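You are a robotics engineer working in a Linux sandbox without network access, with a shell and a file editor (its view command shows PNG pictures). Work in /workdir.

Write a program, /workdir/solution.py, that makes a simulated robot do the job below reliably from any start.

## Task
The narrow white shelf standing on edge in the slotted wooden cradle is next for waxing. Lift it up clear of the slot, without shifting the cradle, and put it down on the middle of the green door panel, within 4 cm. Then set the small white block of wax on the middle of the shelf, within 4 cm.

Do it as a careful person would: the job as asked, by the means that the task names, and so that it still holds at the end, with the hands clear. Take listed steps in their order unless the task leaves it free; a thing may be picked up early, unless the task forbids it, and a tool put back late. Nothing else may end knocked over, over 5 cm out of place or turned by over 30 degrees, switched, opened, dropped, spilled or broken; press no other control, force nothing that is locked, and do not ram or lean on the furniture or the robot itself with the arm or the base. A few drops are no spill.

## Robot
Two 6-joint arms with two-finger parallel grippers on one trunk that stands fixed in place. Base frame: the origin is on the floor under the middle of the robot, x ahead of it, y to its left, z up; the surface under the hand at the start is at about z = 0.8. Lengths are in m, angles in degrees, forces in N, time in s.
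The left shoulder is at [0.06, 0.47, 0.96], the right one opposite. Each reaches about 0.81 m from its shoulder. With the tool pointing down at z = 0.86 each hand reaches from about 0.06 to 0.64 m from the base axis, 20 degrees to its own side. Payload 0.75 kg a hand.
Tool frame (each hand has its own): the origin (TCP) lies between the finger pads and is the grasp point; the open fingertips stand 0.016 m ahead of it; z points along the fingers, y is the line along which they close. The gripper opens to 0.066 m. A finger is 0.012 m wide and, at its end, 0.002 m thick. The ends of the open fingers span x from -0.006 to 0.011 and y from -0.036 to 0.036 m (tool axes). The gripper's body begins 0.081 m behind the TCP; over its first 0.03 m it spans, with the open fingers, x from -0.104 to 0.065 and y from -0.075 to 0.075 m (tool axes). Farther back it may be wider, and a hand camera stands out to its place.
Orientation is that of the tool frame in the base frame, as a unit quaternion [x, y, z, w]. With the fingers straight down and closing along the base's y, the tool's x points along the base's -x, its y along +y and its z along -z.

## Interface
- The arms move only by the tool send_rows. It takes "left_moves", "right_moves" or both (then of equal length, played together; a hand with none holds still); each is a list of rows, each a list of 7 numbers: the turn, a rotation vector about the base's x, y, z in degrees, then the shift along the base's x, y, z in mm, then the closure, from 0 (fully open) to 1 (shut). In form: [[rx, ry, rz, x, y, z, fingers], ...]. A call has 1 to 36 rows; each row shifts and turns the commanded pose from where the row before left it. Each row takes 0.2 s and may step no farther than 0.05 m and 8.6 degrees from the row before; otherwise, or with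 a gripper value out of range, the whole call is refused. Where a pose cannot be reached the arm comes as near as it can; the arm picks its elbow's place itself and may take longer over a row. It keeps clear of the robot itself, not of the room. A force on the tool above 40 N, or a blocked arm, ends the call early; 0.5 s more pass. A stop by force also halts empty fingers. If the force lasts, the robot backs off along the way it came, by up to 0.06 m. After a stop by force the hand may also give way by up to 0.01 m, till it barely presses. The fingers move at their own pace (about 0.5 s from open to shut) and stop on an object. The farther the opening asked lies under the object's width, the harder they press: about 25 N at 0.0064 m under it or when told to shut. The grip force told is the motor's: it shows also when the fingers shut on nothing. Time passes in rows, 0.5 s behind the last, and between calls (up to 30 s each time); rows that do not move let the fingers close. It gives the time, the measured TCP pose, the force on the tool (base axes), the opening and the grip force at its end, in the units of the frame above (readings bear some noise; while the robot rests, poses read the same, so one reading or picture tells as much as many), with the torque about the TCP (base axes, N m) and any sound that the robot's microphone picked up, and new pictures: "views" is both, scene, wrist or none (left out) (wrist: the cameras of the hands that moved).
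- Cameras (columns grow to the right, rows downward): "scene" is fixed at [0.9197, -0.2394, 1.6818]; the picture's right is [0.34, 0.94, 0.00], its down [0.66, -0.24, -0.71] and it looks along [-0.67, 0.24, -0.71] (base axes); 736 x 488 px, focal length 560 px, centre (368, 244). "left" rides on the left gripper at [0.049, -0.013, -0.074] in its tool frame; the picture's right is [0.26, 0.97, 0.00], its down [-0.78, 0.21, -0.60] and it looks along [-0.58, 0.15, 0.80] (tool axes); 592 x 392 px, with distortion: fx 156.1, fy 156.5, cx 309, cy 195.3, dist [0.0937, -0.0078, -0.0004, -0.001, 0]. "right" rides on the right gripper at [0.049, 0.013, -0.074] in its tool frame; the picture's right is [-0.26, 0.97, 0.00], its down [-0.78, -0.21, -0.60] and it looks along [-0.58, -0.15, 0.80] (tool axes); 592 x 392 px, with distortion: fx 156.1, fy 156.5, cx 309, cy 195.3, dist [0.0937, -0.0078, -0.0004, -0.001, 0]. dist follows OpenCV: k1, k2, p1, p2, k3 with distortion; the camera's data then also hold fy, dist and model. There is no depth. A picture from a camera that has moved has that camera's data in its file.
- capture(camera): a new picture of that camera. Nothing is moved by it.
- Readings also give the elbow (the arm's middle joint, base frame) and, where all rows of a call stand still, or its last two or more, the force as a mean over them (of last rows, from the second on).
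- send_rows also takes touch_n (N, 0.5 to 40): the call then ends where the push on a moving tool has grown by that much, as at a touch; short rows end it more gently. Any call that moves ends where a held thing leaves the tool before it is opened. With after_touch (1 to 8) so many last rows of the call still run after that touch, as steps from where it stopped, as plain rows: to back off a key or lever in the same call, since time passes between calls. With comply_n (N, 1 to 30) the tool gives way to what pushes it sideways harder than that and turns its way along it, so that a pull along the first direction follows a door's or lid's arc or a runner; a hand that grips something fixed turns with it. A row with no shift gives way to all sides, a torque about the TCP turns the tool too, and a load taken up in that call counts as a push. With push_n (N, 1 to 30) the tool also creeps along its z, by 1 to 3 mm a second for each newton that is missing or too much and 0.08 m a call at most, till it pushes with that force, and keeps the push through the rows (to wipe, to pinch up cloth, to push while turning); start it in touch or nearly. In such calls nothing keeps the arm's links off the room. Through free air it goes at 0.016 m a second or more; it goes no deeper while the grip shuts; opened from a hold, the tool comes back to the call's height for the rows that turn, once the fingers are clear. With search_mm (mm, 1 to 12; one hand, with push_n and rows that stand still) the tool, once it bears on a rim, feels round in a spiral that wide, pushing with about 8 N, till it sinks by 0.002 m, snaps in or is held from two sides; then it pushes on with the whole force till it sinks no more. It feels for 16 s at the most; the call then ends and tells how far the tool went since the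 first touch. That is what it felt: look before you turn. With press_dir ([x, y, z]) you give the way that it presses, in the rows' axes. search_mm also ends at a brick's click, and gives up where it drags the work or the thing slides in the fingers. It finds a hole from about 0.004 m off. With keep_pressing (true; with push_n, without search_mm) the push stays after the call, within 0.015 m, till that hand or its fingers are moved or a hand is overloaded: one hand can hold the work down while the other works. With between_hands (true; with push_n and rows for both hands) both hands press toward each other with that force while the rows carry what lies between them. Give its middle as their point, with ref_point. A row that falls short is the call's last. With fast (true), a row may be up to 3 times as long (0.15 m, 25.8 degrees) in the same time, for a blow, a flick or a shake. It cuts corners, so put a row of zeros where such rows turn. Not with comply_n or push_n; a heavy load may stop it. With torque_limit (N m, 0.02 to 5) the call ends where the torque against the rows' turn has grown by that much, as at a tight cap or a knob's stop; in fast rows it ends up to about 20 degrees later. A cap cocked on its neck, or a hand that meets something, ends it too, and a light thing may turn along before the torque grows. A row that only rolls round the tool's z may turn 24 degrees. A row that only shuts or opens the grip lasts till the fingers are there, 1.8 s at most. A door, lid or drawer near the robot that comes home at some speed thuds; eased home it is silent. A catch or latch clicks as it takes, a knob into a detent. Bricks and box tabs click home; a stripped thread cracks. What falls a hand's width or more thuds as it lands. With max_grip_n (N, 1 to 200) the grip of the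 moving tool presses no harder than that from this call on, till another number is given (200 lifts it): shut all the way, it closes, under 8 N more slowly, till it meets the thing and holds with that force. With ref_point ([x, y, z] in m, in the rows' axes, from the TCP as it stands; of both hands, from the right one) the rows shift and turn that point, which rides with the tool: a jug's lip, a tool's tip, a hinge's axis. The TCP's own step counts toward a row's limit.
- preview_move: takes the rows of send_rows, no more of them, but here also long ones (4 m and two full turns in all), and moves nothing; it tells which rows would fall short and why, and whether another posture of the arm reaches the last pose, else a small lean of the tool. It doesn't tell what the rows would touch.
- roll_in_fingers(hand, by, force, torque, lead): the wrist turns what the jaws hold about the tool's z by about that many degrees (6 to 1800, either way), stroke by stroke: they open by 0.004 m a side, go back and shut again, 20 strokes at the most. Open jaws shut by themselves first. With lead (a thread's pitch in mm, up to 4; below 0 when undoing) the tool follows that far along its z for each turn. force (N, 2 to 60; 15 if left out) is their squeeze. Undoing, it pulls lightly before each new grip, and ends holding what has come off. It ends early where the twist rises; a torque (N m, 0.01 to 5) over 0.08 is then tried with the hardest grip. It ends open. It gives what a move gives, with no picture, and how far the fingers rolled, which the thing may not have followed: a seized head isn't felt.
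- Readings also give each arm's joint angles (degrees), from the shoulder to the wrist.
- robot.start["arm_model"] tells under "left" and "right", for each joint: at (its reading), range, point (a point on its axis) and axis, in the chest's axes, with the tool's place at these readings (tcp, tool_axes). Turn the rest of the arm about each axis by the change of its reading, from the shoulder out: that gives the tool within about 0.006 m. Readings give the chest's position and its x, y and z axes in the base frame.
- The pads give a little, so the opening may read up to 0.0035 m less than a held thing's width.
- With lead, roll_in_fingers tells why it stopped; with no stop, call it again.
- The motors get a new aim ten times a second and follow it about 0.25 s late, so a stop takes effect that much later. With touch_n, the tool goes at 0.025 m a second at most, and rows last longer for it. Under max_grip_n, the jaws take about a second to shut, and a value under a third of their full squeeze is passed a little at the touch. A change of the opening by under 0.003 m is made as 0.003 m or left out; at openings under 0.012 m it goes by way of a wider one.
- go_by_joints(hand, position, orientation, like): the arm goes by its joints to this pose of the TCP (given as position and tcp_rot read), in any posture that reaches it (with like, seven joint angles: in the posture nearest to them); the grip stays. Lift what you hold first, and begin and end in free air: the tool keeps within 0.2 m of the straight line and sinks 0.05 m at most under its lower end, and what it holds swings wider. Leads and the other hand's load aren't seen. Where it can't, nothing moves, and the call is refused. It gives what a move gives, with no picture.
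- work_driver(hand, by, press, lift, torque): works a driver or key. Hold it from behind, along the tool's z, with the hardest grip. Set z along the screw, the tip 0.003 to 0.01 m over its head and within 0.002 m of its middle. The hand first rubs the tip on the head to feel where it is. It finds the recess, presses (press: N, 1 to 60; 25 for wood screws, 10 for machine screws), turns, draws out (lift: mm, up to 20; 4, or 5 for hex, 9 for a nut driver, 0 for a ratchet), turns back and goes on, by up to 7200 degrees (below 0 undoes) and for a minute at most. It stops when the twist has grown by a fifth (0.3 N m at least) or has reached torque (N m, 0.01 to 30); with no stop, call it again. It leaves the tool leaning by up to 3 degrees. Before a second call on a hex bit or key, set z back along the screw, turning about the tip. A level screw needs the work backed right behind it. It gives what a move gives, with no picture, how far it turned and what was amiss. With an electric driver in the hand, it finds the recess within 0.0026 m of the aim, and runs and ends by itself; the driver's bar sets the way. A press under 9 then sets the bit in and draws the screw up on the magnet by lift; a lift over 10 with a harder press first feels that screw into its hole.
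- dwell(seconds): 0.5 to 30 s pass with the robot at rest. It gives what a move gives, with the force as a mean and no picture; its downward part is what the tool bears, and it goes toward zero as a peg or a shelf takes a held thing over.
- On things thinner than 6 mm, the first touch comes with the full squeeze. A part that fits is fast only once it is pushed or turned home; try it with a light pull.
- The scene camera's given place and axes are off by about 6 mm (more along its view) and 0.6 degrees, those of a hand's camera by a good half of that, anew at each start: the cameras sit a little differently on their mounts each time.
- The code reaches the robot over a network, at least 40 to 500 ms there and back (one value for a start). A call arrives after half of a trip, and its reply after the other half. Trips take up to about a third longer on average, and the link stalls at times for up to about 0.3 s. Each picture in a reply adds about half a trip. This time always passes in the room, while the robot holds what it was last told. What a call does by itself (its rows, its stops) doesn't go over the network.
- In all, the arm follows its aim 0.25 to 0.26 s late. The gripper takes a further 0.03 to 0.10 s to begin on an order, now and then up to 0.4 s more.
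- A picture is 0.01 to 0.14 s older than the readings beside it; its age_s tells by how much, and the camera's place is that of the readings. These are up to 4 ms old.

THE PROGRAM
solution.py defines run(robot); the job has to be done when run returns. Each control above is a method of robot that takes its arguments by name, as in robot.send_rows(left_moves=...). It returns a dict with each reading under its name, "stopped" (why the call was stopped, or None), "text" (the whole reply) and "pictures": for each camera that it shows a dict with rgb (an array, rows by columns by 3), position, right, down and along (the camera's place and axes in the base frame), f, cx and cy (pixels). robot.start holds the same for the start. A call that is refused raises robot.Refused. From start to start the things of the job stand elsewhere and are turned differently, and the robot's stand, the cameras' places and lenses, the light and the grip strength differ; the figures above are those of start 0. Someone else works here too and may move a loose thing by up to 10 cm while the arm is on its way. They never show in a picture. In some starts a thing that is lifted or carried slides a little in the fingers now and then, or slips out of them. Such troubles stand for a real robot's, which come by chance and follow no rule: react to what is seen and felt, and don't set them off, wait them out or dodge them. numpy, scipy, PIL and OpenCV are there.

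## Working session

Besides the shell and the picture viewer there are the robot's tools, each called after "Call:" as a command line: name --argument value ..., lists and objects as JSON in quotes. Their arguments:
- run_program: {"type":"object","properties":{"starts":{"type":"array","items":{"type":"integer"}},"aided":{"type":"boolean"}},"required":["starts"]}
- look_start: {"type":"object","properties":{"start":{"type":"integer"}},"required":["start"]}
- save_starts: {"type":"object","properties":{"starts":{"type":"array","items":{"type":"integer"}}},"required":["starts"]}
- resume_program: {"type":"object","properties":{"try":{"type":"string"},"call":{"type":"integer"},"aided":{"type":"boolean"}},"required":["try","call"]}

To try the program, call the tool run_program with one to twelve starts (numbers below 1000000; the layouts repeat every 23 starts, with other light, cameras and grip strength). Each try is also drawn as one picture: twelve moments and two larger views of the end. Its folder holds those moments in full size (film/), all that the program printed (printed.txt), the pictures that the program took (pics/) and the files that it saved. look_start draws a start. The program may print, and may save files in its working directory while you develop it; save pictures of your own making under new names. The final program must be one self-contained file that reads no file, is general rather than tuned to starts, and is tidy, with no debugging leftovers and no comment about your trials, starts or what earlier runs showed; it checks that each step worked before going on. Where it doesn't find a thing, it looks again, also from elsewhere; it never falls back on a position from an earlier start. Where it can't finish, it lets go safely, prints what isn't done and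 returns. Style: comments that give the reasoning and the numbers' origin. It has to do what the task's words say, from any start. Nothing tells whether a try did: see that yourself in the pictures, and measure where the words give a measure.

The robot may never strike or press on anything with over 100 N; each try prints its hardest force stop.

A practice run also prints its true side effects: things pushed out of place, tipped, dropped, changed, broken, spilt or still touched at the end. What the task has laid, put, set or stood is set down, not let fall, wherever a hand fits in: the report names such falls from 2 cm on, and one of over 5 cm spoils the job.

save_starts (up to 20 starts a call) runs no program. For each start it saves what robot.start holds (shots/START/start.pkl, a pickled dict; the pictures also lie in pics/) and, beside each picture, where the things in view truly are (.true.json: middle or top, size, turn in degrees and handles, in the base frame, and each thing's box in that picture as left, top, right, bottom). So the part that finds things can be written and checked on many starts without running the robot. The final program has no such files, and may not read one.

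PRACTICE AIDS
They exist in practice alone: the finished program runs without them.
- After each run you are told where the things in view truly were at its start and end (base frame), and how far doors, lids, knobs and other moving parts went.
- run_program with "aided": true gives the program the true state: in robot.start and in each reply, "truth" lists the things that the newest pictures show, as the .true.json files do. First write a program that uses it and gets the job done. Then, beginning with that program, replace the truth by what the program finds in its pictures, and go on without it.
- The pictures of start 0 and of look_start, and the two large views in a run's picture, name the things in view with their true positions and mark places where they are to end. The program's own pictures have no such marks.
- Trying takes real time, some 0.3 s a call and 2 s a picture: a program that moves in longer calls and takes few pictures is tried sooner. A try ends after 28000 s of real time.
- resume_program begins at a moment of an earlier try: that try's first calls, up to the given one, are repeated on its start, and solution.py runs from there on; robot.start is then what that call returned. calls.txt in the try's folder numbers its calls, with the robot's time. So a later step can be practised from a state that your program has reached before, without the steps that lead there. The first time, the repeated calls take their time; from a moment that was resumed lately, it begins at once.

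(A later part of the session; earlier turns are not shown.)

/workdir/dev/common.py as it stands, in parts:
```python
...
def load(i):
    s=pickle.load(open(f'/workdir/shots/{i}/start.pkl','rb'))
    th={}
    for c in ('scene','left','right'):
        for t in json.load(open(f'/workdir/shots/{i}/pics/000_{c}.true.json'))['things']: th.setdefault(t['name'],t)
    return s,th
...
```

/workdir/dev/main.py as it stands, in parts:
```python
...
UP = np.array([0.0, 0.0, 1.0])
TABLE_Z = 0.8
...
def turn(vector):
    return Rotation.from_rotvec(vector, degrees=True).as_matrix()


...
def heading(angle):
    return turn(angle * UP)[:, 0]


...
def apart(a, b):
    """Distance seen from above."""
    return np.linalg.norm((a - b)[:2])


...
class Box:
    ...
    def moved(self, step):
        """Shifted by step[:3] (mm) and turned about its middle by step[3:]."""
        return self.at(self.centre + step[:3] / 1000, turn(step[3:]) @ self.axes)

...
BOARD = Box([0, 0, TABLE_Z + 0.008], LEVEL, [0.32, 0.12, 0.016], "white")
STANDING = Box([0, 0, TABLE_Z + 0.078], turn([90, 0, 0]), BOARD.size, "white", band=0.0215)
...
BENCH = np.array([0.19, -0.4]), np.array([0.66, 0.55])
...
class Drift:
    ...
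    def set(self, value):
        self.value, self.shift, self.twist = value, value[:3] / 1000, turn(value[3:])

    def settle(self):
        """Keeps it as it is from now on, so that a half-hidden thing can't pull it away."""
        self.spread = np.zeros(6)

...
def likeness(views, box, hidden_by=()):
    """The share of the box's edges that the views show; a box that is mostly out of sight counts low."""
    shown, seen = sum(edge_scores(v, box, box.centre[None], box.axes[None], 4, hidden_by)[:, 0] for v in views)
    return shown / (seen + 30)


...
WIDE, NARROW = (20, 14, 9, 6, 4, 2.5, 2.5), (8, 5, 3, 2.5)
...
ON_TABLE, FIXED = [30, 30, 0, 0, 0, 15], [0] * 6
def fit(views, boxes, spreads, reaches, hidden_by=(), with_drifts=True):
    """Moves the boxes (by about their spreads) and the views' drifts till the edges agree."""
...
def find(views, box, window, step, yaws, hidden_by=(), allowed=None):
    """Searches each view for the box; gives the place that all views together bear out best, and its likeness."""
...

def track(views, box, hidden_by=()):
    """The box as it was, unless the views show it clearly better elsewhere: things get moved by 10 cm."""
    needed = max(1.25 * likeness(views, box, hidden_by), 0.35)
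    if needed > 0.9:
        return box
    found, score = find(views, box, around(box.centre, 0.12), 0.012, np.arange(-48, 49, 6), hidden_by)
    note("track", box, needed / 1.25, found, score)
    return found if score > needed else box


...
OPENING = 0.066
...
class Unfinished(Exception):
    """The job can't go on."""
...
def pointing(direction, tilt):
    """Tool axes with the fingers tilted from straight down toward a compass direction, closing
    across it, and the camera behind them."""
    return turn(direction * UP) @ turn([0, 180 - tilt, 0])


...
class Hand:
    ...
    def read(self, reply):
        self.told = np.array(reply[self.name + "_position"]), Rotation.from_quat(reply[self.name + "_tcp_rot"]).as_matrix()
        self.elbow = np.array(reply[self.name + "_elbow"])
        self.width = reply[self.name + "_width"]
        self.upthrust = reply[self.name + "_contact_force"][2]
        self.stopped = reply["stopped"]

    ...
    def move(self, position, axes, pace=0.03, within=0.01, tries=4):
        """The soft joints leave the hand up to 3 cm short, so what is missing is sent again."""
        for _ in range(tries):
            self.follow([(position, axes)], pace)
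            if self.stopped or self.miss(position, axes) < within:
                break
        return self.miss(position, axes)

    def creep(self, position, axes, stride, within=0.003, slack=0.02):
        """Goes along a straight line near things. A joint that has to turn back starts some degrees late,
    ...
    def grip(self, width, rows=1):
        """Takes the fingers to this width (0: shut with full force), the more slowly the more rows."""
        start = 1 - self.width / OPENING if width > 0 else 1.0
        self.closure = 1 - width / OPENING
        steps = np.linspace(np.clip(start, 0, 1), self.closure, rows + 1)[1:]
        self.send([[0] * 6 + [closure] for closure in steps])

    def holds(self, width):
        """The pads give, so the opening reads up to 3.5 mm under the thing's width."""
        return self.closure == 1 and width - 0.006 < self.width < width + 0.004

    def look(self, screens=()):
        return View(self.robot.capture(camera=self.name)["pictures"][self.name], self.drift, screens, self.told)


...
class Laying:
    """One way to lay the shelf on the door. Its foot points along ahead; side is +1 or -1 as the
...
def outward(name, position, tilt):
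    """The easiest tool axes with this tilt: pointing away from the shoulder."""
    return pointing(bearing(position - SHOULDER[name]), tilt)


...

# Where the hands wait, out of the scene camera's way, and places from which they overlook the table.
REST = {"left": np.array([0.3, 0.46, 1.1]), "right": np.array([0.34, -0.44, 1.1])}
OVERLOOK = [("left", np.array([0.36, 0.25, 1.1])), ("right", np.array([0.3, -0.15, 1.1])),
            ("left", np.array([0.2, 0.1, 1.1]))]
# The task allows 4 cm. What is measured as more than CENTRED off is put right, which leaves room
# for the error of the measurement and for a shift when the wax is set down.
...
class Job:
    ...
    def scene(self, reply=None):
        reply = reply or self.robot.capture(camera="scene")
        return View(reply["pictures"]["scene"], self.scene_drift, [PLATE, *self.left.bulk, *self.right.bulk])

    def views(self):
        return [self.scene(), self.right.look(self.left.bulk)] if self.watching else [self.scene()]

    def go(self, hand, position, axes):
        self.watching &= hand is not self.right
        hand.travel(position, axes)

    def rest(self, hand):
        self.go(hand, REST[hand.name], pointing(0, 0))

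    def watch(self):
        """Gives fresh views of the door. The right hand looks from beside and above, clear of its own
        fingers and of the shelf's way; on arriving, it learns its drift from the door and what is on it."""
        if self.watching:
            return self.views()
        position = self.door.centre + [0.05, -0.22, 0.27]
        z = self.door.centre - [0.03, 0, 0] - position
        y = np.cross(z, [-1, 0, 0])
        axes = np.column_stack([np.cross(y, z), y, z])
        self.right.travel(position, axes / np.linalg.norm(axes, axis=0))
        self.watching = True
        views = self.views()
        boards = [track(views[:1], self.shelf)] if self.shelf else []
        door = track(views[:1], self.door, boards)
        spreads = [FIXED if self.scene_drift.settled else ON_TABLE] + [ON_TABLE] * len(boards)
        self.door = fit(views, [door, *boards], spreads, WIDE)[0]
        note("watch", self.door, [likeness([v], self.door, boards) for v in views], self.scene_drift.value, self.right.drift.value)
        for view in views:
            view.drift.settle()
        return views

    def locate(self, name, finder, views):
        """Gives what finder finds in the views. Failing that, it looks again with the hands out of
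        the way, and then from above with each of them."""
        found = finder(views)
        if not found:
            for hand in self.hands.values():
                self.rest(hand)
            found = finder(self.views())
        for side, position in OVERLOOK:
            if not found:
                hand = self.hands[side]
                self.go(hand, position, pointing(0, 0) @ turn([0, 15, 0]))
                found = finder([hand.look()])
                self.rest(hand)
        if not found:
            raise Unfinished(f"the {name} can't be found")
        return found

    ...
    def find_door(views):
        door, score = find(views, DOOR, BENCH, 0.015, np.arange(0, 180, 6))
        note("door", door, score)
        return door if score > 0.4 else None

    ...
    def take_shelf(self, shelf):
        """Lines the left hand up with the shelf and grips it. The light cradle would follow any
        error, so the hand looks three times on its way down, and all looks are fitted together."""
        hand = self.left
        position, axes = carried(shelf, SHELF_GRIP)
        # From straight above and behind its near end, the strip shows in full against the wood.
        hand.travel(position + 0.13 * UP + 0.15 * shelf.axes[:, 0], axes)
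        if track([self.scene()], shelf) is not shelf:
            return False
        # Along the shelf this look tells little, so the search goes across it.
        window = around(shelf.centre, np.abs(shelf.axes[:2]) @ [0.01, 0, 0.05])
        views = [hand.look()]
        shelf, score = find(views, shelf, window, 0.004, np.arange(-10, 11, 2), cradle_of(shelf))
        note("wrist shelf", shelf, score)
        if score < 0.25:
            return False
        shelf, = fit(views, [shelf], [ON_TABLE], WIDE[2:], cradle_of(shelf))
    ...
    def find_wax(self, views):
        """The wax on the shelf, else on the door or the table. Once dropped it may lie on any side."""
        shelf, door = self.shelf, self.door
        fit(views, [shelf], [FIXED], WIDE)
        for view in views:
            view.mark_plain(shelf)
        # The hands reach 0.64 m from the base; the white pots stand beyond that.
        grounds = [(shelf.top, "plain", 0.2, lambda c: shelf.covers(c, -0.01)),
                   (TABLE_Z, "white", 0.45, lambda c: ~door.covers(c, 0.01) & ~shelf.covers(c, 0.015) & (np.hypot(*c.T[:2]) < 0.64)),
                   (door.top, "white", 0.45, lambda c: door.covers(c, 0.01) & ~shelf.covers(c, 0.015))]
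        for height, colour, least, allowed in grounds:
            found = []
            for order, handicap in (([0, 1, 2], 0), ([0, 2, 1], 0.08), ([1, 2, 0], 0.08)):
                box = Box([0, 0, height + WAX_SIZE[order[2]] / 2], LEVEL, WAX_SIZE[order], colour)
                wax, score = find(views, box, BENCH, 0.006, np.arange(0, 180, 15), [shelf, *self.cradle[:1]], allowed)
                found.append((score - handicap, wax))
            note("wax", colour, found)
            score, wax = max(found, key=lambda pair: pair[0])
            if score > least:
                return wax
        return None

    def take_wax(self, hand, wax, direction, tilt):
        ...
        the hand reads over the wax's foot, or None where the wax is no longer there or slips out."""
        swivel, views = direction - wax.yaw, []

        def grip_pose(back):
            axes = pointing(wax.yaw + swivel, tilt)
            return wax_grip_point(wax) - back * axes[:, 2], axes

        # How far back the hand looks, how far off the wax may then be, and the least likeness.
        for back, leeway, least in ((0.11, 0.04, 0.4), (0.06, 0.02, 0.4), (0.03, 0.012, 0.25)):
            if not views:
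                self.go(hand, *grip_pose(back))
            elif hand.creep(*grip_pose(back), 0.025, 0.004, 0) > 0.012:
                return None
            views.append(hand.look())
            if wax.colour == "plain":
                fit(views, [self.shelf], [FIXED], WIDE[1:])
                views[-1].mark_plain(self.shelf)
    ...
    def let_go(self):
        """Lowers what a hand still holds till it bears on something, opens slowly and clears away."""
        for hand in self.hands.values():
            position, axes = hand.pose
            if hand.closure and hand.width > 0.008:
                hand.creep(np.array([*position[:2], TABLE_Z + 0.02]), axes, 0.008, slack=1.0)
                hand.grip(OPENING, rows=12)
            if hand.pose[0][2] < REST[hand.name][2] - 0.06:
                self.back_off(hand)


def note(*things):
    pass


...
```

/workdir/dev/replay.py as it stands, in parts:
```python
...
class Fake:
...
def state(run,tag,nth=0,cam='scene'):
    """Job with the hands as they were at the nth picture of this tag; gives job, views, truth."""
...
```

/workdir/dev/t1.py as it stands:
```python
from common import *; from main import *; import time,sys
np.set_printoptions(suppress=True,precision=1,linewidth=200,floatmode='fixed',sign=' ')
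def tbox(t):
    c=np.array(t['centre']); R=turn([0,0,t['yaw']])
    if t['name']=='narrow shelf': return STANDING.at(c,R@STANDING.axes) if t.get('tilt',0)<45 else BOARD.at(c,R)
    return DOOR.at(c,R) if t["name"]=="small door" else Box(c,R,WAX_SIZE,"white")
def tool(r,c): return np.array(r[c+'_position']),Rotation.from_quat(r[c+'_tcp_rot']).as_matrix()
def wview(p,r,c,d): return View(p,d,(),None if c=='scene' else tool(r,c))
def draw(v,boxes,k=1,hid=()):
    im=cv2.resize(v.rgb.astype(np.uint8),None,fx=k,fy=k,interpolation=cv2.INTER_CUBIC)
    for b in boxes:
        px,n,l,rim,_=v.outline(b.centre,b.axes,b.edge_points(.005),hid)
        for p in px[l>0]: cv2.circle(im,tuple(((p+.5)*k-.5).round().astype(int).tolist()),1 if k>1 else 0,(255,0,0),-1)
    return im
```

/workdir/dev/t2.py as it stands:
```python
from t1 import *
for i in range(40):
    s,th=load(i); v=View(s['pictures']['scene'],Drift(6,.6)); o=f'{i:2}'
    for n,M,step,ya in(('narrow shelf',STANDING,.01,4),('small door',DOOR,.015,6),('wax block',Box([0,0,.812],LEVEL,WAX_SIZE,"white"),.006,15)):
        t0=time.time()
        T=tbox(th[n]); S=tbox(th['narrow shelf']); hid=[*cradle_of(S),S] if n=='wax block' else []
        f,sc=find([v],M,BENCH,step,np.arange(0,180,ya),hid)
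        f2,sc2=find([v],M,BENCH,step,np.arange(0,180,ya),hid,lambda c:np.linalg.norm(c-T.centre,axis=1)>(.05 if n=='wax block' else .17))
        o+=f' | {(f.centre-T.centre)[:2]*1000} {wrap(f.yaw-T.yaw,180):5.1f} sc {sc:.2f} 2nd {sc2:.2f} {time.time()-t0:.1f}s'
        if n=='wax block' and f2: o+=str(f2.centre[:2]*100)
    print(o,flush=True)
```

```bash
cd /workdir/dev && cat > t15.py <<'E'
from replay import *
import glob,os
for run in ['009_start6','009_start18','009_start10','009_start4']:
    for mode in (0,1,2,3):
        o=run[4:].ljust(8)+str(mode)
        J,V,th=state(run,'watch',0)
        r=Fake(run); J0=Job(r); J0.scene_drift=J.scene_drift; door=J0.find_door([J0.scene(r.start)])
        door=track(V[:1],door)
        if mode==0: d,=fit(V,[door],[ON_TABLE],WIDE)
        elif mode==1:
            fit(V[1:],[door],[FIXED],WIDE); o+=' %.2f'%likeness(V[1:],door); d,=fit(V,[door],[ON_TABLE],NARROW[2:]*6)
        elif mode==2:
            d,=fit(V[1:],[door],[ON_TABLE],WIDE); o+=' %.2f'%likeness(V[1:],d)
            J.scene_drift.set(np.r_[(d.centre-door.centre)*1000,0,0,0]); d,=fit(V,[d],[ON_TABLE],NARROW[2:]*2)
        else:
            fit(V[1:],[door],[FIXED],WIDE); o+=' %.2f'%likeness(V[1:],door); d,=fit(V,[door],[ON_TABLE],(4,3,2.5,2.5))
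        T=tbox(th['small door']); S=tbox(th['narrow shelf']); J.scene_drift.settle(); s,sc=find(V[:1],STANDING,BENCH,.01,np.arange(0,180,4))
        o+=f' | door {(d.centre-T.centre)[:2]*1000} {likeness(V[:1],d):.2f} {likeness(V[1:],d):.2f} shelf {(s.centre-S.centre)[:2]*1000} {sc:.2f}  {J.scene_drift.value} {J.right.drift.value}'
        print(o,flush=True)
E
python3 t15.py
```

```text
start6  0 | door [-1.7  1.0] 0.50 0.93 shelf [-1.9 15.3] 0.50  [-0.2  2.4  0.7  0.1 -0.2 -0.0] [ 0.0 -0.8  0.7  2.5  0.5  2.3]
start6  1 0.77 | door [-2.7  9.2] 0.73 0.81 shelf [-1.9  9.6] 0.50  [-0.1  2.1 -3.0 -0.4 -0.2 -0.0] [-0.0 -0.8 -1.3  3.3  0.4  2.5]
start6  2 0.93 | door [-1.9  3.5] 0.73 0.93 shelf [-0.9  4.2] 0.50  [ 0.6 -2.6 -2.7 -0.5 -0.2 -0.0] [-0.2  1.2  0.7  2.5  0.5  2.4]
start6  3 0.77 | door [-2.7  3.6] 0.73 0.93 shelf [-1.5  4.2] 0.50  [ 0.5 -2.6 -2.6 -0.4 -0.2 -0.1] [-0.2  1.4  0.2  2.5  0.6  2.4]
start18 0 | door [-4.5 -0.8] 0.92 0.93 shelf [-8.6  0.2] 0.45  [ 1.2 -5.3  5.4 -0.4  0.3  0.4] [-0.4  2.5 -3.8 -1.0 -1.1 -2.0]
start18 1 0.82 | door [-2.5  5.0] 0.92 0.85 shelf [-5.9  5.9] 0.44  [ 1.9 -2.5  4.7 -0.3  0.3  0.2] [-0.7  1.2 -4.9 -0.3 -1.5 -2.2]
start18 2 0.92 | door [-4.9 -1.1] 0.92 0.92 shelf [-9.3 -0.1] 0.45  [ 0.9 -5.4  5.0 -0.4  0.3  0.4] [-0.4  2.3 -4.0 -1.0 -1.1 -2.0]
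start18 3 0.82 | door [-2.5  5.0] 0.92 0.85 shelf [-5.9  5.9] 0.44  [ 1.9 -2.5  4.7 -0.3  0.3  0.2] [-0.7  1.2 -4.9 -0.3 -1.5 -2.2]
start10 0 | door [ 4.1  2.7] 0.88 0.94 shelf [ 4.5  2.5] 0.57  [ 2.4 -4.5 -0.4 -0.6 -0.1  0.2] [-1.1  2.3 -3.6 -1.5  1.2 -0.6]
start10 1 0.81 | door [ 5.0  6.9] 0.88 0.92 shelf [ 5.3  7.1] 0.57  [ 2.4 -3.2 -0.4 -0.4 -0.1  0.1] [-1.1  1.6 -4.2 -1.0  1.0 -0.6]
start10 2 0.94 | door [ 4.1  2.4] 0.88 0.94 shelf [ 4.5  2.1] 0.57  [ 2.5 -4.6 -0.4 -0.6 -0.1  0.2] [-1.1  2.0 -3.5 -1.5  1.2 -0.6]
start10 3 0.81 | door [ 4.1  2.7] 0.88 0.94 shelf [ 4.5  2.4] 0.57  [ 2.4 -4.4 -0.5 -0.6 -0.1  0.2] [-1.2  2.3 -3.6 -1.5  1.2 -0.6]
start4  0 | door [ 2.5  0.6] 0.83 0.94 shelf [-0.8  3.4] 0.49  [-2.5 -2.8  1.0 -0.5  0.4 -0.8] [ 1.3  1.6 -2.6 -1.7 -2.5  1.9]
start4  1 0.74 | door [ 2.4  1.9] 0.80 0.94 shelf [ 1.2  2.0] 0.49  [-1.3 -4.8 -0.0 -0.3  0.3 -0.9] [ 0.8  2.4 -2.8 -1.7 -2.4  1.6]
start4  2 0.93 | door [ 2.1  1.6] 0.80 0.94 shelf [ 1.0  1.7] 0.49  [-1.5 -4.9 -0.0 -0.3  0.3 -0.9] [ 0.7  2.2 -2.8 -1.7 -2.3  1.6]
start4  3 0.74 | door [ 2.4  1.9] 0.80 0.94 shelf [ 1.2  2.0] 0.49  [-1.4 -4.7 -0.0 -0.3  0.3 -0.9] [ 0.8  2.4 -2.8 -1.7 -2.4  1.6]
```

```bash
cd /workdir/dev && cp main.py main_v2.py && python3 - <<'E'
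s=open('main.py').read()
def rep(a,b):
    global s
    assert s.count(a)==1,(s.count(a),a); s=s.replace(a,b)
rep('''def track(views, box, hidden_by=()):
    """The box as it was, unless the views show it clearly better elsewhere: things get moved by 10 cm."""
    needed = max(1.25 * likeness(views, box, hidden_by), 0.35)
''','''def track(views, box, hidden_by=(), least=0.5):
    """The box as it was, unless the views show it clearly better elsewhere: things get moved by 10 cm."""
    needed = max(1.25 * likeness(views, box, hidden_by), least)
''')
rep('''# Where the hands wait, out of the scene camera's way, and places from which they overlook the table.
REST = {"left": np.array([0.3, 0.46, 1.1]), "right": np.array([0.34, -0.44, 1.1])}
OVERLOOK = [("left", np.array([0.36, 0.25, 1.1])), ("right", np.array([0.3, -0.15, 1.1])),
            ("left", np.array([0.2, 0.1, 1.1]))]
''','''# Where the hands wait, at least 14 cm over the tallest thing: ahead of the shoulder, or swung in over the plate.
CLEAR_Z = 1.1
RESTS = {"left": np.array([[0.3, 0.46, CLEAR_Z], [0.14, 0.3, CLEAR_Z]]),
         "right": np.array([[0.3, -0.46, CLEAR_Z], [0.14, -0.3, CLEAR_Z]])}
# Places from which they overlook the table; past its fingers a camera sees a strip 25 cm deep.
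OVERLOOKS = [("left", np.array([0.28, 0.22, 1.07])), ("right", np.array([0.28, -0.12, 1.07])),
             ("left", np.array([0.42, 0.15, 1.07]))]
''')
rep('''        self.go(hand, REST[hand.name], pointing(0, 0))
''','''        """Takes the hand to the resting place that is farther from the scene camera's line of sight."""
        camera = self.robot.start["pictures"]["scene"]
        position = max(RESTS[hand.name], key=lambda p: np.linalg.norm(np.cross(p - camera["position"], camera["along"])))
        self.go(hand, position, outward(hand.name, position, 0))
''')
rep('''        door = track(views[:1], self.door, boards)
        spreads = [FIXED if self.scene_drift.settled else ON_TABLE] + [ON_TABLE] * len(boards)
        self.door = fit(views, [door, *boards], spreads, WIDE)[0]
''','''        self.door = track(views[:1], self.door, boards)
        if self.scene_drift.settled:
            fit(views, [self.door, *boards], [FIXED] + [ON_TABLE] * len(boards), WIDE)
        else:
            # The two cameras first disagree by up to 2 cm, enough to take one edge for another.
            # So each finds the door by itself, and only then do they share out the difference.
            door, = fit(views[1:], [self.door], [ON_TABLE], WIDE)
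            self.scene_drift.set(np.concatenate([(door.centre - self.door.centre) * 1000, np.zeros(3)]))
            self.door, = fit(views, [door], [ON_TABLE], NARROW[2:] * 2)
''')
rep('''        """Gives what finder finds in the views. Failing that, it looks again with the hands out of
        the way, and then from above with each of them."""
        found = finder(views)
        if not found:
            for hand in self.hands.values():
                self.rest(hand)
            found = finder(self.views())
        for side, position in OVERLOOK:
            if not found:
                hand = self.hands[side]
                self.go(hand, position, pointing(0, 0) @ turn([0, 15, 0]))
                found = finder([hand.look()])
                self.rest(hand)
''','''        """Gives what finder finds in the views. Failing that, it looks again with the hands out of
        the way, and then from above with each of them."""
        found = finder(views)
        if not found:
            for hand in self.hands.values():
                self.rest(hand)
            found = finder([self.scene()])
        for side, position in OVERLOOKS:
            if not found:
                hand = self.hands[side]
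                self.go(hand, position, pointing(0, 10))
                found = finder([hand.look()]) or finder([self.scene()])
                self.rest(hand)
''')
rep('''        if track([self.scene()], shelf) is not shelf:
''','''        if apart(track([self.scene()], shelf, least=0.35).centre, shelf.centre) > 0.03:
''')
rep('''(TABLE_Z, "white", 0.45, lambda''','''(TABLE_Z, "white", 0.55, lambda''')
rep('''((0.11, 0.04, 0.4), (0.06, 0.02, 0.4), (0.03, 0.012, 0.25))''','''((0.11, 0.04, 0.35), (0.06, 0.02, 0.28), (0.03, 0.012, 0.24))''')
rep('''REST[hand.name][2] - 0.06''','''CLEAR_Z - 0.06''')
open('main.py','w').write(s)
E
python3 - <<'E'
import sys; sys.path.insert(0,'/workdir/dev')
from t1 import *
for i in range(40):
    c=load(i)[0]['pictures']['scene']
    o=[[round(float(np.linalg.norm(np.cross(p-c['position'],c['along']))),2) for p in RESTS[n]] for n in RESTS]
    if o[0][1]>o[0][0] or o[1][1]>o[1][0]: print(i,np.round(c['position'],2),o)
E
python3 t2.py 2>&1 | cut -c1-220
```

```text
1 [ 0.5  0.5  1.6] [[0.29, 0.31], [0.52, 0.45]]
5 [ 0.7 -0.6  1.5] [[0.49, 0.36], [0.28, 0.3]]
6 [ 0.2  0.8  1.4] [[0.1, 0.15], [0.46, 0.42]]
7 [ 0.8 -0.8  1.7] [[0.38, 0.31], [0.33, 0.35]]
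23 [ 0.5  0.8  1.5] [[0.13, 0.25], [0.52, 0.45]]
24 [ 0.4 -0.6  1.6] [[0.47, 0.39], [0.22, 0.24]]
35 [ 0.8 -0.7  1.6] [[0.33, 0.26], [0.33, 0.36]]
36 [ 0.7 -0.6  1.4] [[0.49, 0.34], [0.26, 0.27]]
 0 | [-4.3  0.1]  -0.3 sc 0.51 2nd 0.23 1.7s | [-7.4 -2.8]  -0.5 sc 0.93 2nd 0.09 0.5s | [-7.4  0.5]   2.4 sc 0.76 2nd 0.40 1.1s[ 65.9  43.8]
 1 | [-3.6 -8.6]  -0.0 sc 0.82 2nd 0.55 1.9s | [ -4.7 -20.9]  -0.1 sc 0.73 2nd 0.30 0.5s | [ -3.9 -11.0]  -0.7 sc 0.70 2nd 0.37 0.8s[ 53.6  28.0]
 2 | [ 1.7 -1.2]   0.2 sc 0.50 2nd 0.18 2.7s | [ 3.2 -9.2]   0.2 sc 0.68 2nd 0.13 0.6s | [ 1.6 -1.1]   1.9 sc 0.70 2nd 0.38 1.5s[ 65.8  40.2]
 3 | [11.4 -4.1]  -0.1 sc 0.44 2nd 0.25 1.8s | [13.1 -4.6]  -0.1 sc 0.94 2nd 0.50 0.5s | [14.7 -5.8]   0.6 sc 0.66 2nd 0.59 1.1s[ 43.6   8.7]
 4 | [ 12.8  21.6]   0.6 sc 0.49 2nd 0.23 3.4s | [ 15.0  19.6]   0.9 sc 0.81 2nd 0.28 0.5s | [ 11.0  19.0]   0.7 sc 0.69 2nd 0.36 2.0s[ 57.2 -18.3]
 5 | [ 10.3 -12.5]  -0.6 sc 0.53 2nd 0.28 2.3s | [ 7.6 -8.8]  -0.4 sc 0.83 2nd 0.17 0.5s | [ 12.7 -13.9]   0.9 sc 0.76 2nd 0.40 1.3s[ 65.7  40.1]
 6 | [-4.1 12.8]  -0.0 sc 0.50 2nd 0.26 1.9s | [-5.0 15.7]   0.3 sc 0.68 2nd 0.17 0.6s | [-5.7 15.3]  -1.1 sc 0.65 2nd 0.59 1.1s[ 53.3  33.9]
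 7 | [ -1.0 -10.3]  -0.1 sc 0.56 2nd 0.31 2.5s | [-1.6 -7.2]  -0.2 sc 0.88 2nd 0.10 0.6s | [-1.2 -9.9]  -0.3 sc 0.78 2nd 0.42 1.5s[ 64.6  42.3]
 8 | [ 12.5   9.3]  -0.2 sc 0.47 2nd 0.19 2.0s | [ 12.8  11.1]  -0.2 sc 0.82 2nd 0.06 0.5s | [ 13.7  10.6]   2.0 sc 0.77 2nd 0.39 0.9s[ 49.2  43.6]
 9 | [ 7.5 -7.4]   0.2 sc 0.50 2nd 0.20 1.8s | [ 7.3 -8.8]   0.6 sc 0.94 2nd 0.09 0.6s | [ 7.4 -9.2]  -0.2 sc 0.76 2nd 0.49 1.1s[ 48.3   8.7]
10 | [  1.1  20.4]  -0.3 sc 0.57 2nd 0.21 2.1s | [  0.0  19.7]  -0.2 sc 0.81 2nd 0.29 0.6s | [  0.1  19.7]   1.6 sc 0.83 2nd 0.55 1.2s[ 64.5  48.7]
11 | [-4.9 -4.6]   0.2 sc 0.42 2nd 0.19 2.9s | [-4.2 -5.6]   0.3 sc 0.85 2nd 0.05 0.5s | [-5.9 -5.4]   1.1 sc 0.73 2nd 0.48 1.6s[ 58.3 -36.4]
12 | [ 6.2 -3.1]   0.0 sc 0.55 2nd 0.28 2.5s | [ 6.3 -1.1]  -0.4 sc 0.90 2nd 0.03 0.5s | [ 6.7 -2.3]   1.3 sc 0.77 2nd 0.35 1.3s[ 25.9 -18.7]
13 | [-17.6  19.0]   1.1 sc 0.47 2nd 0.32 4.8s | [-16.0  13.4]   0.8 sc 0.86 2nd 0.20 0.6s | [-17.8  15.0]   0.5 sc 0.69 2nd 0.37 2.2s[ 51.4 -40.0]
14 | [ 5.6  3.0]  -1.3 sc 0.62 2nd 0.31 2.0s | [-0.1  4.9]  -0.2 sc 0.66 2nd 0.15 0.5s | [ 0.6  8.1]   2.1 sc 0.76 2nd 0.49 1.0s[ 65.7  24.2]
15 | [-6.9 -1.7]   0.1 sc 0.43 2nd 0.19 2.0s | [-7.7 -9.6]  -0.5 sc 0.86 2nd 0.14 0.6s | [-9.4 -5.5]   1.0 sc 0.75 2nd 0.62 0.9s[ 42.0   2.8]
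16 | [  4.7  11.5]  -0.0 sc 0.71 2nd 0.38 2.1s | [  4.0  10.2]   0.1 sc 0.93 2nd 0.04 0.5s | [  4.2  12.9]  -1.5 sc 0.76 2nd 0.37 1.1s[ 26.7  33.1]
17 | [ 14.8  11.3]  -0.8 sc 0.55 2nd 0.29 1.6s | [ 11.4  11.6]  -0.6 sc 0.90 2nd 0.29 0.5s | [ 14.9  12.3]  -1.0 sc 0.69 2nd 0.48 1.0s[ 24.5  51.6]
18 | [-0.4  8.9]   0.3 sc 0.44 2nd 0.29 1.8s | [  4.0  10.0]   0.5 sc 0.88 2nd 0.13 0.5s | [ 1.2  8.1]   0.1 sc 0.69 2nd 0.42 1.3s[ 65.7  33.6]
19 | [  2.7  13.4]  -0.5 sc 0.48 2nd 0.27 1.9s | [  1.5  15.9]  -0.4 sc 0.89 2nd 0.15 0.5s | [  4.1  13.8]   0.6 sc 0.65 2nd 0.51 1.0s[ 43.3  36.7]
20 | [  8.9 -10.8]  -0.1 sc 0.49 2nd 0.29 2.1s | [ 9.9 -9.3]  -0.2 sc 0.90 2nd 0.23 0.5s | [ 11.4 -13.6]   1.3 sc 0.71 2nd 0.45 1.2s[ 66.1  44.7]
21 | [-3.2 -3.4]  -0.3 sc 0.49 2nd 0.24 2.4s | [-5.1 -1.8]  -0.6 sc 0.88 2nd 0.07 0.5s | [-4.1 -2.1]  -0.4 sc 0.76 2nd 0.57 1.6s[ 50.4  12.0]
22 | [  2.0  10.4]  -0.1 sc 0.48 2nd 0.19 1.4s | [  0.5  11.0]  -0.5 sc 0.94 2nd 0.06 0.5s | [  0.0  11.8]   1.0 sc 0.76 2nd 0.48 0.9s[ 45.5  38.1]
23 | [-3.9 10.1]  -0.4 sc 0.83 2nd 0.69 2.7s | [-6.3 19.8]  -0.2 sc 0.56 2nd 0.07 0.4s | [-2.8 12.3]  -1.1 sc 0.66 2nd 0.47 1.1s[ 32.9   7.0]
24 | [-4.8  1.7]   0.3 sc 0.72 2nd 0.41 2.6s | [-4.2  0.9]   0.2 sc 0.94 2nd 0.17 0.5s | [-5.4  1.0]   1.1 sc 0.74 2nd 0.39 1.3s[ 53.8   6.1]
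25 | [ 7.0  3.5]   0.1 sc 0.57 2nd 0.24 2.2s | [ 6.3  2.4]   0.1 sc 0.96 2nd 0.21 0.6s | [ 6.7  2.5]   1.0 sc 0.75 2nd 0.44 1.2s[ 65.2  45.1]
26 | [ 7.2  3.2]  -0.1 sc 0.48 2nd 0.13 2.9s | [ 14.2   2.8]   0.1 sc 0.60 2nd 0.05 0.5s | [ 5.8  2.1]   2.1 sc 0.72 2nd 0.66 1.8s[ 59.0  35.7]
27 | [-6.1 -9.4]  -0.5 sc 0.45 2nd 0.23 2.5s | [-9.4 -7.8]  -0.6 sc 0.85 2nd 0.15 0.5s | [-5.5 -9.4]  -0.8 sc 0.70 2nd 0.49 0.9s[ 42.2   7.1]
28 | [ 3.9 -6.6]   0.1 sc 0.48 2nd 0.25 2.0s | [ 5.4 -5.5]   0.2 sc 0.93 2nd 0.21 0.5s | [ 5.7 -8.7]   0.3 sc 0.74 2nd 0.57 1.2s[ 44.7   0.8]
29 | [ 13.4 -10.0]   0.4 sc 0.86 2nd 0.46 1.6s | [ 18.9 -11.4]   0.6 sc 0.91 2nd 0.20 0.5s | [ 16.6 -11.2]  -0.4 sc 0.83 2nd 0.35 0.9s[ 48.5  11.5]
30 | [-7.3 14.4]   0.2 sc 0.85 2nd 0.47 2.4s | [-7.6 12.8]   0.4 sc 0.94 2nd 0.12 0.6s | [-7.9 15.1]   0.9 sc 0.79 2nd 0.39 1.3s[ 64.5  43.3]
31 | [-5.9 10.1]   0.1 sc 0.56 2nd 0.23 2.4s | [-6.4  9.4]  -0.1 sc 0.77 2nd 0.04 0.5s | [-7.7  9.8]   0.8 sc 0.79 2nd 0.28 1.3s[ 65.5  36.5]
32 | [ 4.4 -3.3]  -0.4 sc 0.51 2nd 0.34 2.1s | [ 2.2 -0.3]  -0.4 sc 0.89 2nd 0.04 0.5s | [ 6.4 -4.0]  -0.5 sc 0.78 2nd 0.68 1.1s[ 46.0  10.1]
33 | [ 7.7  0.7]  -0.0 sc 0.58 2nd 0.24 1.9s | [ 8.1  1.6]  -0.0 sc 0.87 2nd 0.03 0.5s | [ 8.0 -0.5]   1.4 sc 0.82 2nd 0.42 1.1s[ 64.6  47.2]
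34 | [ 6.6  2.8]  -0.1 sc 0.55 2nd 0.25 1.9s | [ 8.0  3.1]  -0.2 sc 0.82 2nd 0.06 0.5s | [ 8.1  0.8]   0.7 sc 0.77 2nd 0.49 1.2s[ 66.4  37.7]
35 | [  4.4 -10.2]  -0.0 sc 0.57 2nd 0.21 3.2s | [ 4.2 -9.3]  -0.1 sc 0.92 2nd 0.19 0.5s | [  5.4 -11.2]   1.3 sc 0.76 2nd 0.46 1.7s[ 65.8  33.8]
36 | [-6.3 -2.6]   0.4 sc 0.54 2nd 0.25 2.8s | [-3.6  0.6]   0.4 sc 0.90 2nd 0.07 0.6s | [-4.5 -2.7]   0.9 sc 0.74 2nd 0.43 1.5s[ 57.1  24.3]
37 | [-6.0  2.7]   0.0 sc 0.57 2nd 0.27 2.5s | [-6.6  2.7]  -0.3 sc 0.90 2nd 0.12 0.6s | [-7.7  3.3]   1.5 sc 0.81 2nd 0.40 1.5s[ 59.3  24.3]
38 | [ 7.4 -1.2]  -0.5 sc 0.53 2nd 0.25 1.5s | [ 4.7  2.0]  -0.6 sc 0.89 2nd 0.04 0.5s | [ 7.7 -0.6]   0.0 sc 0.77 2nd 0.55 1.1s[ 64.2  40.0]
39 | [ 2.3  3.6]  -0.1 sc 0.50 2nd 0.21 2.6s | [ 2.4  3.0]  -0.1 sc 0.91 2nd 0.06 0.6s | [ 2.6  3.6]   0.6 sc 0.76 2nd 0.61 1.4s[ 48.1  53.0]
```

```bash
cd /workdir/dev && cat > mkfaults.py <<'E'
import sys,json
from common import *
# usage: mkfaults.py start:fault ...   -> faults.py (appended to the dev build)
tab={}
for a in sys.argv[1:]:
    i,f=a.split(':'); p=load(int(i))[0]['pictures']['scene']['position']; tab['%.2f %.2f %.2f'%tuple(p)]=f
open('faults.py','w').write('FAULTS=%r\n'%tab+open('faults_body.py').read())
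E
cat > faults_body.py <<'E'
_run2 = run
def run(robot):
    faults = FAULTS.get('%.2f %.2f %.2f' % tuple(robot.start['pictures']['scene']['position']), '').split(',')
    note("FAULT", faults); G = globals(); st = {}
    def once(k, n=1):
        st[k] = st.get(k, 0) + 1
        return st[k] <= n
    for f in faults:
        k, *arg = f.split('='); arg = [float(x) for x in arg[0].split('/')] if arg else []
        if k == 'lay':   # lay the shelf off the middle: ahead, along (cm)
            oi = Laying.__init__; ol = Job.lower_shelf
            def init(s, door, d, side, oi=oi, arg=arg):
                oi(s, door, d, side)
                if st.get('laying'): s.sloped.centre += (arg[0] * s.ahead + arg[1] * heading(d + 90)) / 100
            def low(s, ol=ol):
                st['laying'] = 1; r = ol(s); st['laying'] = 0; return r
            Laying.__init__ = init; Job.lower_shelf = low
        if k == 'set':   # set the wax off the middle (cm, base axes)
            o = Job.set_down_wax
            Job.set_down_wax = staticmethod(lambda h, p, t, *a, o=o, arg=arg: o(h, p + (np.array([*arg, 0]) / 100 if once('set') else 0), t, *a))
        if k == 'drop':  # open the fingers at this share of the way, this high (cm)
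            o = Job.set_down_wax
            def sd(h, p, t, *a, o=o, arg=arg):
                if not once('drop'): return o(h, p, t, *a)
                q, R = h.pose; q = q + arg[0] * (p - q); q[2] = p[2] + arg[1] / 100
                h.move(q, turn(arg[2] * R[:, 0]) @ R if len(arg) > 2 else R); h.grip(OPENING)
            Job.set_down_wax = staticmethod(sd)
        if k == 'blind':  # the scene camera finds nothing at first
            o = Job.locate
            def loc(s, name, finder, views, o=o):
                def f2(v):
                    r = finder(v); note("  look", name, len(v), bool(v[0].fingers), r)
                    return r if v[0].fingers and not once('b' + name, int(arg[0])) or st.get('done' + name) else None
                try: return o(s, name, f2, views)
                except Unfinished: return finder([s.scene()])
                finally: st['done' + name] = 1
            Job.locate = loc
        if k == 'hand':
            o = plan_wax
            G['plan_wax'] = lambda *a, o=o: (*o(*a)[:3], False) if once('hand') else o(*a)
        if k == 'door':
            o = Job.lift_shelf
            def lf(s, o=o, arg=arg):
                if once('door'): s.door = s.door.moved(np.array([arg[0] * 10, arg[1] * 10, 0, 0, 0, arg[2]]))
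                return o(s)
            Job.lift_shelf = lf
        if k == 'slip':
            o = Job.lift_shelf
            def lf(s, o=o, arg=arg):
                if not once('slip'): return o(s)
                p, R = s.left.pose; s.left.creep(p + arg[0] / 100 * UP, R, .007, .006); s.left.grip(0.03); s.left.creep(p + .07 * UP, R, .01, .006); s.left.grip(0)
                return s.left.holds(BOARD.size[2])
            Job.lift_shelf = lf
        if k == 'quit':
            n = ['carry_shelf', 'take_wax'][int(arg[0])]; o = getattr(Job, n)
            def q(s, *a, o=o): o(s, *a); raise Unfinished("test")
            setattr(Job, n, q)
    _run2(robot)
E
cat > build.sh <<'E'
cd /workdir/dev; cat main.py tail.py > ../solution.py
if [ $# -gt 0 ]; then python3 mkfaults.py "$@" && cat faults.py >> ../solution.py; fi
python3 -c "import ast;ast.parse(open('/workdir/solution.py').read())"
E
sh build.sh 1:lay=0/4.5 2:lay=3.5/0 8:set=0/7 11:drop=0/3/50 16:drop=0.75/6 17:blind=0 20:hand 19:door=5/6/20 23:slip=3 24:quit=0 25:quit=1 6:none; tail -3 ../solution.py
```

```text
            def q(s, *a, o=o): o(s, *a); raise Unfinished("test")
            setattr(Job, n, q)
    _run2(robot)
```

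Call:
run_program --starts '[1,2,8,11,16,17,20,19,23,24,25,6]' --aided true

```text
start 1: the program ran to its end; ended at 252 s after 159 calls; force stops 0; side effects: none; picture: runs/010_start1/film.png
truly, at the start (base frame, m): narrow shelf middle [0.53, 0.18, 0.878], turned -90.0 degrees; small door middle [0.395, -0.17, 0.808], turned -90.0 degrees; wax block middle [0.366, 0.064, 0.812], turned -94.0 degrees; edging cradle middle [0.53, 0.18, 0.83], turned -90.0 degrees
truly, at the end (base frame, m): narrow shelf middle [0.39, -0.149, 0.824], turned -89.0 degrees; small door middle [0.395, -0.17, 0.808], turned -90.0 degrees; wax block middle [0.391, -0.151, 0.844], turned -130.0 degrees; slice of bread middle [0.39, -0.479, 0.807]; pencilled batten middle [0.61, -0.25, 0.809], turned -180.0 degrees; slice of bread middle [0.4, -0.619, 0.807]; sandwich press plate middle [0.723, -0.65, 0.893], turned to -0.0 degrees (shut 0.0, open 100.0)
truly, parts that move: sandwich press plate turns from 0 (shut) to 100 (open) degrees: -0 at the start, -0 to -0 on the way, -0 at the end

start 2: the program ran to its end; ended at 223 s after 140 calls; force stops 0; side effects: none; picture: runs/010_start2/film.png
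truly, at the start (base frame, m): narrow shelf middle [0.48, 0.143, 0.878], turned -90.0 degrees; small door middle [0.345, -0.207, 0.808], turned -90.0 degrees; wax block middle [0.366, 0.104, 0.812], turned 52.0 degrees; edging cradle middle [0.48, 0.143, 0.83], turned -90.0 degrees; pencilled batten middle [0.56, -0.287, 0.809], turned 180.0 degrees
truly, at the end (base frame, m): narrow shelf middle [0.367, -0.217, 0.824], turned -115.0 degrees; small door middle [0.345, -0.207, 0.808], turned -90.0 degrees; wax block middle [0.368, -0.213, 0.844], turned 37.0 degrees; slice of bread middle [0.34, -0.529, 0.807]; pencilled batten middle [0.56, -0.287, 0.809], turned 180.0 degrees; slice of bread middle [0.349, -0.669, 0.807]; sandwich press plate middle [0.673, -0.7, 0.893], turned to -0.0 degrees (shut 0.0, open 100.0)
truly, parts that move: sandwich press plate turns from 0 (shut) to 100 (open) degrees: -0 at the start, -0 to -0 on the way, -0 at the end

start 8: the program ran to its end; ended at 175 s after 117 calls; force stops 0; side effects: none; picture: runs/010_start8/film.png
truly, at the start (base frame, m): narrow shelf middle [0.53, 0.243, 0.878], turned -90.0 degrees; small door middle [0.395, -0.107, 0.808], turned -90.0 degrees; wax block middle [0.364, 0.103, 0.812], turned 177.0 degrees; edging cradle middle [0.53, 0.243, 0.83], turned -90.0 degrees; pencilled batten middle [0.61, -0.187, 0.809], turned 180.0 degrees
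truly, at the end (base frame, m): narrow shelf middle [0.39, -0.11, 0.824], turned -90.0 degrees; small door middle [0.395, -0.107, 0.808], turned -90.0 degrees; wax block middle [0.373, -0.103, 0.844], turned 140.0 degrees; slice of bread middle [0.39, -0.529, 0.807]; pencilled batten middle [0.61, -0.187, 0.809], turned 180.0 degrees; edging cradle middle [0.53, 0.243, 0.83], turned -90.0 degrees; slice of bread middle [0.399, -0.669, 0.807]

start 11: the program ran to its end; ended at 203 s after 114 calls; force stops 0; side effects: none; picture: runs/010_start11/film.png
truly, at the start (base frame, m): narrow shelf middle [0.48, 0.231, 0.878], turned -90.0 degrees; small door middle [0.345, -0.119, 0.808], turned -90.0 degrees; wax block middle [0.349, 0.249, 0.812], turned 27.0 degrees; edging cradle middle [0.48, 0.231, 0.83], turned -90.0 degrees; pot of worktop oil middle [0.65, 0.261, 0.833], turned -90.0 degrees; paint pot middle [0.68, 0.42, 0.833], turned -90.0 degrees; pencilled batten middle [0.56, -0.199, 0.809], turned 180.0 degrees
truly, at the end (base frame, m): narrow shelf middle [0.346, -0.122, 0.824], turned -89.0 degrees; small door middle [0.345, -0.119, 0.808], turned -90.0 degrees; wax block middle [0.34, -0.115, 0.844], turned -65.0 degrees; slice of bread middle [0.34, -0.529, 0.807]; pencilled batten middle [0.56, -0.199, 0.809], turned 180.0 degrees; edging cradle middle [0.48, 0.231, 0.83], turned -90.0 degrees; slice of bread middle [0.349, -0.669, 0.807]

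start 16: the program ran to its end; ended at 154 s after 93 calls; force stops 0; side effects: none; picture: runs/010_start16/film.png
truly, at the start (base frame, m): narrow shelf middle [0.53, 0.278, 0.878], turned -90.0 degrees; small door middle [0.395, -0.072, 0.808], turned -90.0 degrees; wax block middle [0.387, 0.324, 0.812], turned 28.0 degrees; edging cradle middle [0.53, 0.278, 0.83], turned -90.0 degrees; pencilled batten middle [0.61, -0.152, 0.809], turned 180.0 degrees
truly, at the end (base frame, m): narrow shelf middle [0.39, -0.071, 0.824], turned -91.0 degrees; small door middle [0.395, -0.072, 0.808], turned -90.0 degrees; wax block middle [0.378, -0.066, 0.844], turned 40.0 degrees; slice of bread middle [0.39, -0.479, 0.807]; pencilled batten middle [0.61, -0.152, 0.809], turned 180.0 degrees; edging cradle middle [0.527, 0.278, 0.83], turned -90.0 degrees

start 17: the program ran to its end; ended at 267 s after 173 calls; force stops 0; side effects: none; picture: runs/010_start17/film.png
truly, at the start (base frame, m): narrow shelf middle [0.48, 0.199, 0.878], turned -90.0 degrees; small door middle [0.345, -0.151, 0.808], turned -90.0 degrees; wax block middle [0.283, 0.108, 0.812], turned -84.0 degrees; edging cradle middle [0.48, 0.199, 0.83], turned -90.0 degrees; pot of worktop oil middle [0.65, 0.229, 0.833], turned -90.0 degrees; pencilled batten middle [0.56, -0.231, 0.809], turned -180.0 degrees; paint pot middle [0.68, 0.42, 0.833], turned -90.0 degrees
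truly, at the end (base frame, m): narrow shelf middle [0.36, -0.129, 0.824], turned -99.0 degrees; small door middle [0.345, -0.151, 0.808], turned -90.0 degrees; wax block middle [0.37, -0.125, 0.844], turned -128.0 degrees; slice of bread middle [0.34, -0.529, 0.807]; pencilled batten middle [0.56, -0.231, 0.809], turned -180.0 degrees; slice of bread middle [0.35, -0.669, 0.807]; edging cradle middle [0.479, 0.199, 0.83], turned -90.0 degrees

start 20: the program ran to its end; ended at 293 s after 155 calls; force stops 0; side effects: none; picture: runs/010_start20/film.png
truly, at the start (base frame, m): narrow shelf middle [0.48, 0.155, 0.878], turned -90.0 degrees; small door middle [0.326, -0.129, 0.808], turned 88.0 degrees; wax block middle [0.35, 0.162, 0.812], turned 149.0 degrees; edging cradle middle [0.48, 0.155, 0.83], turned -90.0 degrees; pencilled batten middle [0.56, -0.275, 0.809], turned -180.0 degrees
truly, at the end (base frame, m): narrow shelf middle [0.323, -0.13, 0.824], turned -93.0 degrees; small door middle [0.326, -0.129, 0.808], turned 88.0 degrees; wax block middle [0.324, 0.083, 0.812], turned 35.0 degrees; slice of bread middle [0.34, -0.479, 0.807]; pencilled batten middle [0.56, -0.275, 0.809], turned -180.0 degrees; slice of bread middle [0.35, -0.619, 0.807]
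Not done: the wax is not on the middle of the shelf.

start 19: the program ran to its end; ended at 146 s after 104 calls; force stops 0; side effects: none; picture: runs/010_start19/film.png
truly, at the start (base frame, m): narrow shelf middle [0.48, 0.13, 0.878], turned -90.0 degrees; small door middle [0.345, -0.22, 0.808], turned -90.0 degrees; wax block middle [0.353, 0.094, 0.812], turned 71.0 degrees; edging cradle middle [0.48, 0.13, 0.83], turned -90.0 degrees; pot of worktop oil middle [0.65, 0.16, 0.833], turned -90.0 degrees; pencilled batten middle [0.56, -0.3, 0.809], turned 180.0 degrees
truly, at the end (base frame, m): narrow shelf middle [0.358, -0.224, 0.824], turned -108.0 degrees; small door middle [0.344, -0.22, 0.808], turned -90.0 degrees; wax block middle [0.362, -0.22, 0.844], turned 40.0 degrees; slice of bread middle [0.34, -0.529, 0.807]; pencilled batten middle [0.56, -0.3, 0.809], turned 180.0 degrees; slice of bread middle [0.349, -0.669, 0.807]; sandwich press plate middle [0.673, -0.7, 0.893], turned to -0.0 degrees (shut 0.0, open 100.0)
truly, parts that move: sandwich press plate turns from 0 (shut) to 100 (open) degrees: -0 at the start, -0 to -0 on the way, -0 at the end

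start 23: the program ran to its end; ended at 185 s after 123 calls; force stops 0; side effects: none; picture: runs/010_start23/film.png
truly, at the start (base frame, m): narrow shelf middle [0.48, 0.311, 0.878], turned -90.0 degrees; small door middle [0.345, -0.039, 0.808], turned -90.0 degrees; wax block middle [0.278, 0.306, 0.812], turned 39.0 degrees; slice of bread middle [0.34, -0.479, 0.807]; slice of bread middle [0.35, -0.619, 0.807]; edging cradle middle [0.48, 0.311, 0.83], turned -90.0 degrees; sandwich press plate middle [0.673, -0.65, 0.893], turned to -0.0 degrees (shut 0.0, open 100.0); sandwich press middle [0.696, -0.65, 0.834], turned -90.0 degrees; side plate middle [0.36, -0.83, 0.81], turned -180.0 degrees
truly, at the end (base frame, m): narrow shelf middle [0.336, -0.042, 0.824], turned -91.0 degrees; small door middle [0.345, -0.039, 0.808], turned -90.0 degrees; wax block middle [0.334, -0.037, 0.844], turned -59.0 degrees; pencilled batten middle [0.56, -0.119, 0.809], turned -180.0 degrees; slice of bread middle [0.34, -0.479, 0.807]; edging cradle middle [0.477, 0.312, 0.83], turned -89.0 degrees
truly, parts that move: sandwich press plate turns from 0 (shut) to 100 (open) degrees: -0 at the start, -0 to -0 on the way, -0 at the end

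start 24: the program ran to its end; ended at 94 s after 56 calls; force stops 0; side effects: none; picture: runs/010_start24/film.png
truly, at the start (base frame, m): narrow shelf middle [0.53, 0.18, 0.878], turned -90.0 degrees; small door middle [0.395, -0.17, 0.808], turned -90.0 degrees; wax block middle [0.366, 0.064, 0.812], turned -94.0 degrees; edging cradle middle [0.53, 0.18, 0.83], turned -90.0 degrees; pot of worktop oil middle [0.7, 0.21, 0.833], turned -90.0 degrees; pencilled batten middle [0.61, -0.25, 0.809], turned -180.0 degrees
truly, at the end (base frame, m): narrow shelf middle [0.408, -0.168, 0.824], turned -109.0 degrees; small door middle [0.395, -0.17, 0.808], turned -90.0 degrees; wax block middle [0.366, 0.064, 0.812], turned -94.0 degrees; slice of bread middle [0.39, -0.479, 0.807]; pencilled batten middle [0.61, -0.25, 0.809], turned -180.0 degrees; slice of bread middle [0.4, -0.619, 0.807]; sandwich press plate middle [0.723, -0.65, 0.893], turned to -0.0 degrees (shut 0.0, open 100.0)
truly, parts that move: sandwich press plate turns from 0 (shut) to 100 (open) degrees: -0 at the start, -0 to -0 on the way, -0 at the end
Stopped: test.
Not done: the shelf is not on the middle of the door panel.
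Not done: the wax is not on the middle of the shelf.

start 25: the program ran to its end; ended at 173 s after 102 calls; force stops 0; side effects: none; picture: runs/010_start25/film.png
truly, at the start (base frame, m): narrow shelf middle [0.48, 0.143, 0.878], turned -90.0 degrees; small door middle [0.345, -0.207, 0.808], turned -90.0 degrees; wax block middle [0.366, 0.104, 0.812], turned 52.0 degrees; edging cradle middle [0.48, 0.143, 0.83], turned -90.0 degrees; pencilled batten middle [0.56, -0.287, 0.809], turned 180.0 degrees
truly, at the end (base frame, m): narrow shelf middle [0.343, -0.207, 0.824], turned -100.0 degrees; small door middle [0.345, -0.207, 0.808], turned -90.0 degrees; wax block middle [0.369, 0.112, 0.812], turned 52.0 degrees; slice of bread middle [0.34, -0.529, 0.807]; slice of bread middle [0.349, -0.669, 0.807]; pencilled batten middle [0.56, -0.287, 0.809], turned 180.0 degrees
truly, parts that move: sandwich press plate turns from 0 (shut) to 100 (open) degrees: -0 at the start, -0 to -0 on the way, -0 at the end
Stopped: test.
Not done: the wax is not on the middle of the shelf.

start 6: the program ran to its end; ended at 173 s after 96 calls; force stops 0; side effects: none; picture: runs/010_start6/film.png
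truly, at the start (base frame, m): narrow shelf middle [0.48, 0.251, 0.878], turned -90.0 degrees; small door middle [0.316, -0.121, 0.808], turned 95.0 degrees; wax block middle [0.426, 0.094, 0.812], turned 122.0 degrees; edging cradle middle [0.48, 0.251, 0.83], turned -90.0 degrees; pencilled batten middle [0.56, -0.179, 0.809], turned 180.0 degrees
truly, at the end (base frame, m): narrow shelf middle [0.317, -0.12, 0.824], turned -85.0 degrees; small door middle [0.316, -0.121, 0.808], turned 95.0 degrees; wax block middle [0.314, -0.117, 0.844], turned 23.0 degrees; slice of bread middle [0.34, -0.479, 0.807]; pencilled batten middle [0.56, -0.179, 0.809], turned 180.0 degrees; slice of bread middle [0.349, -0.619, 0.807]; edging cradle middle [0.482, 0.251, 0.83], turned -90.0 degrees
```

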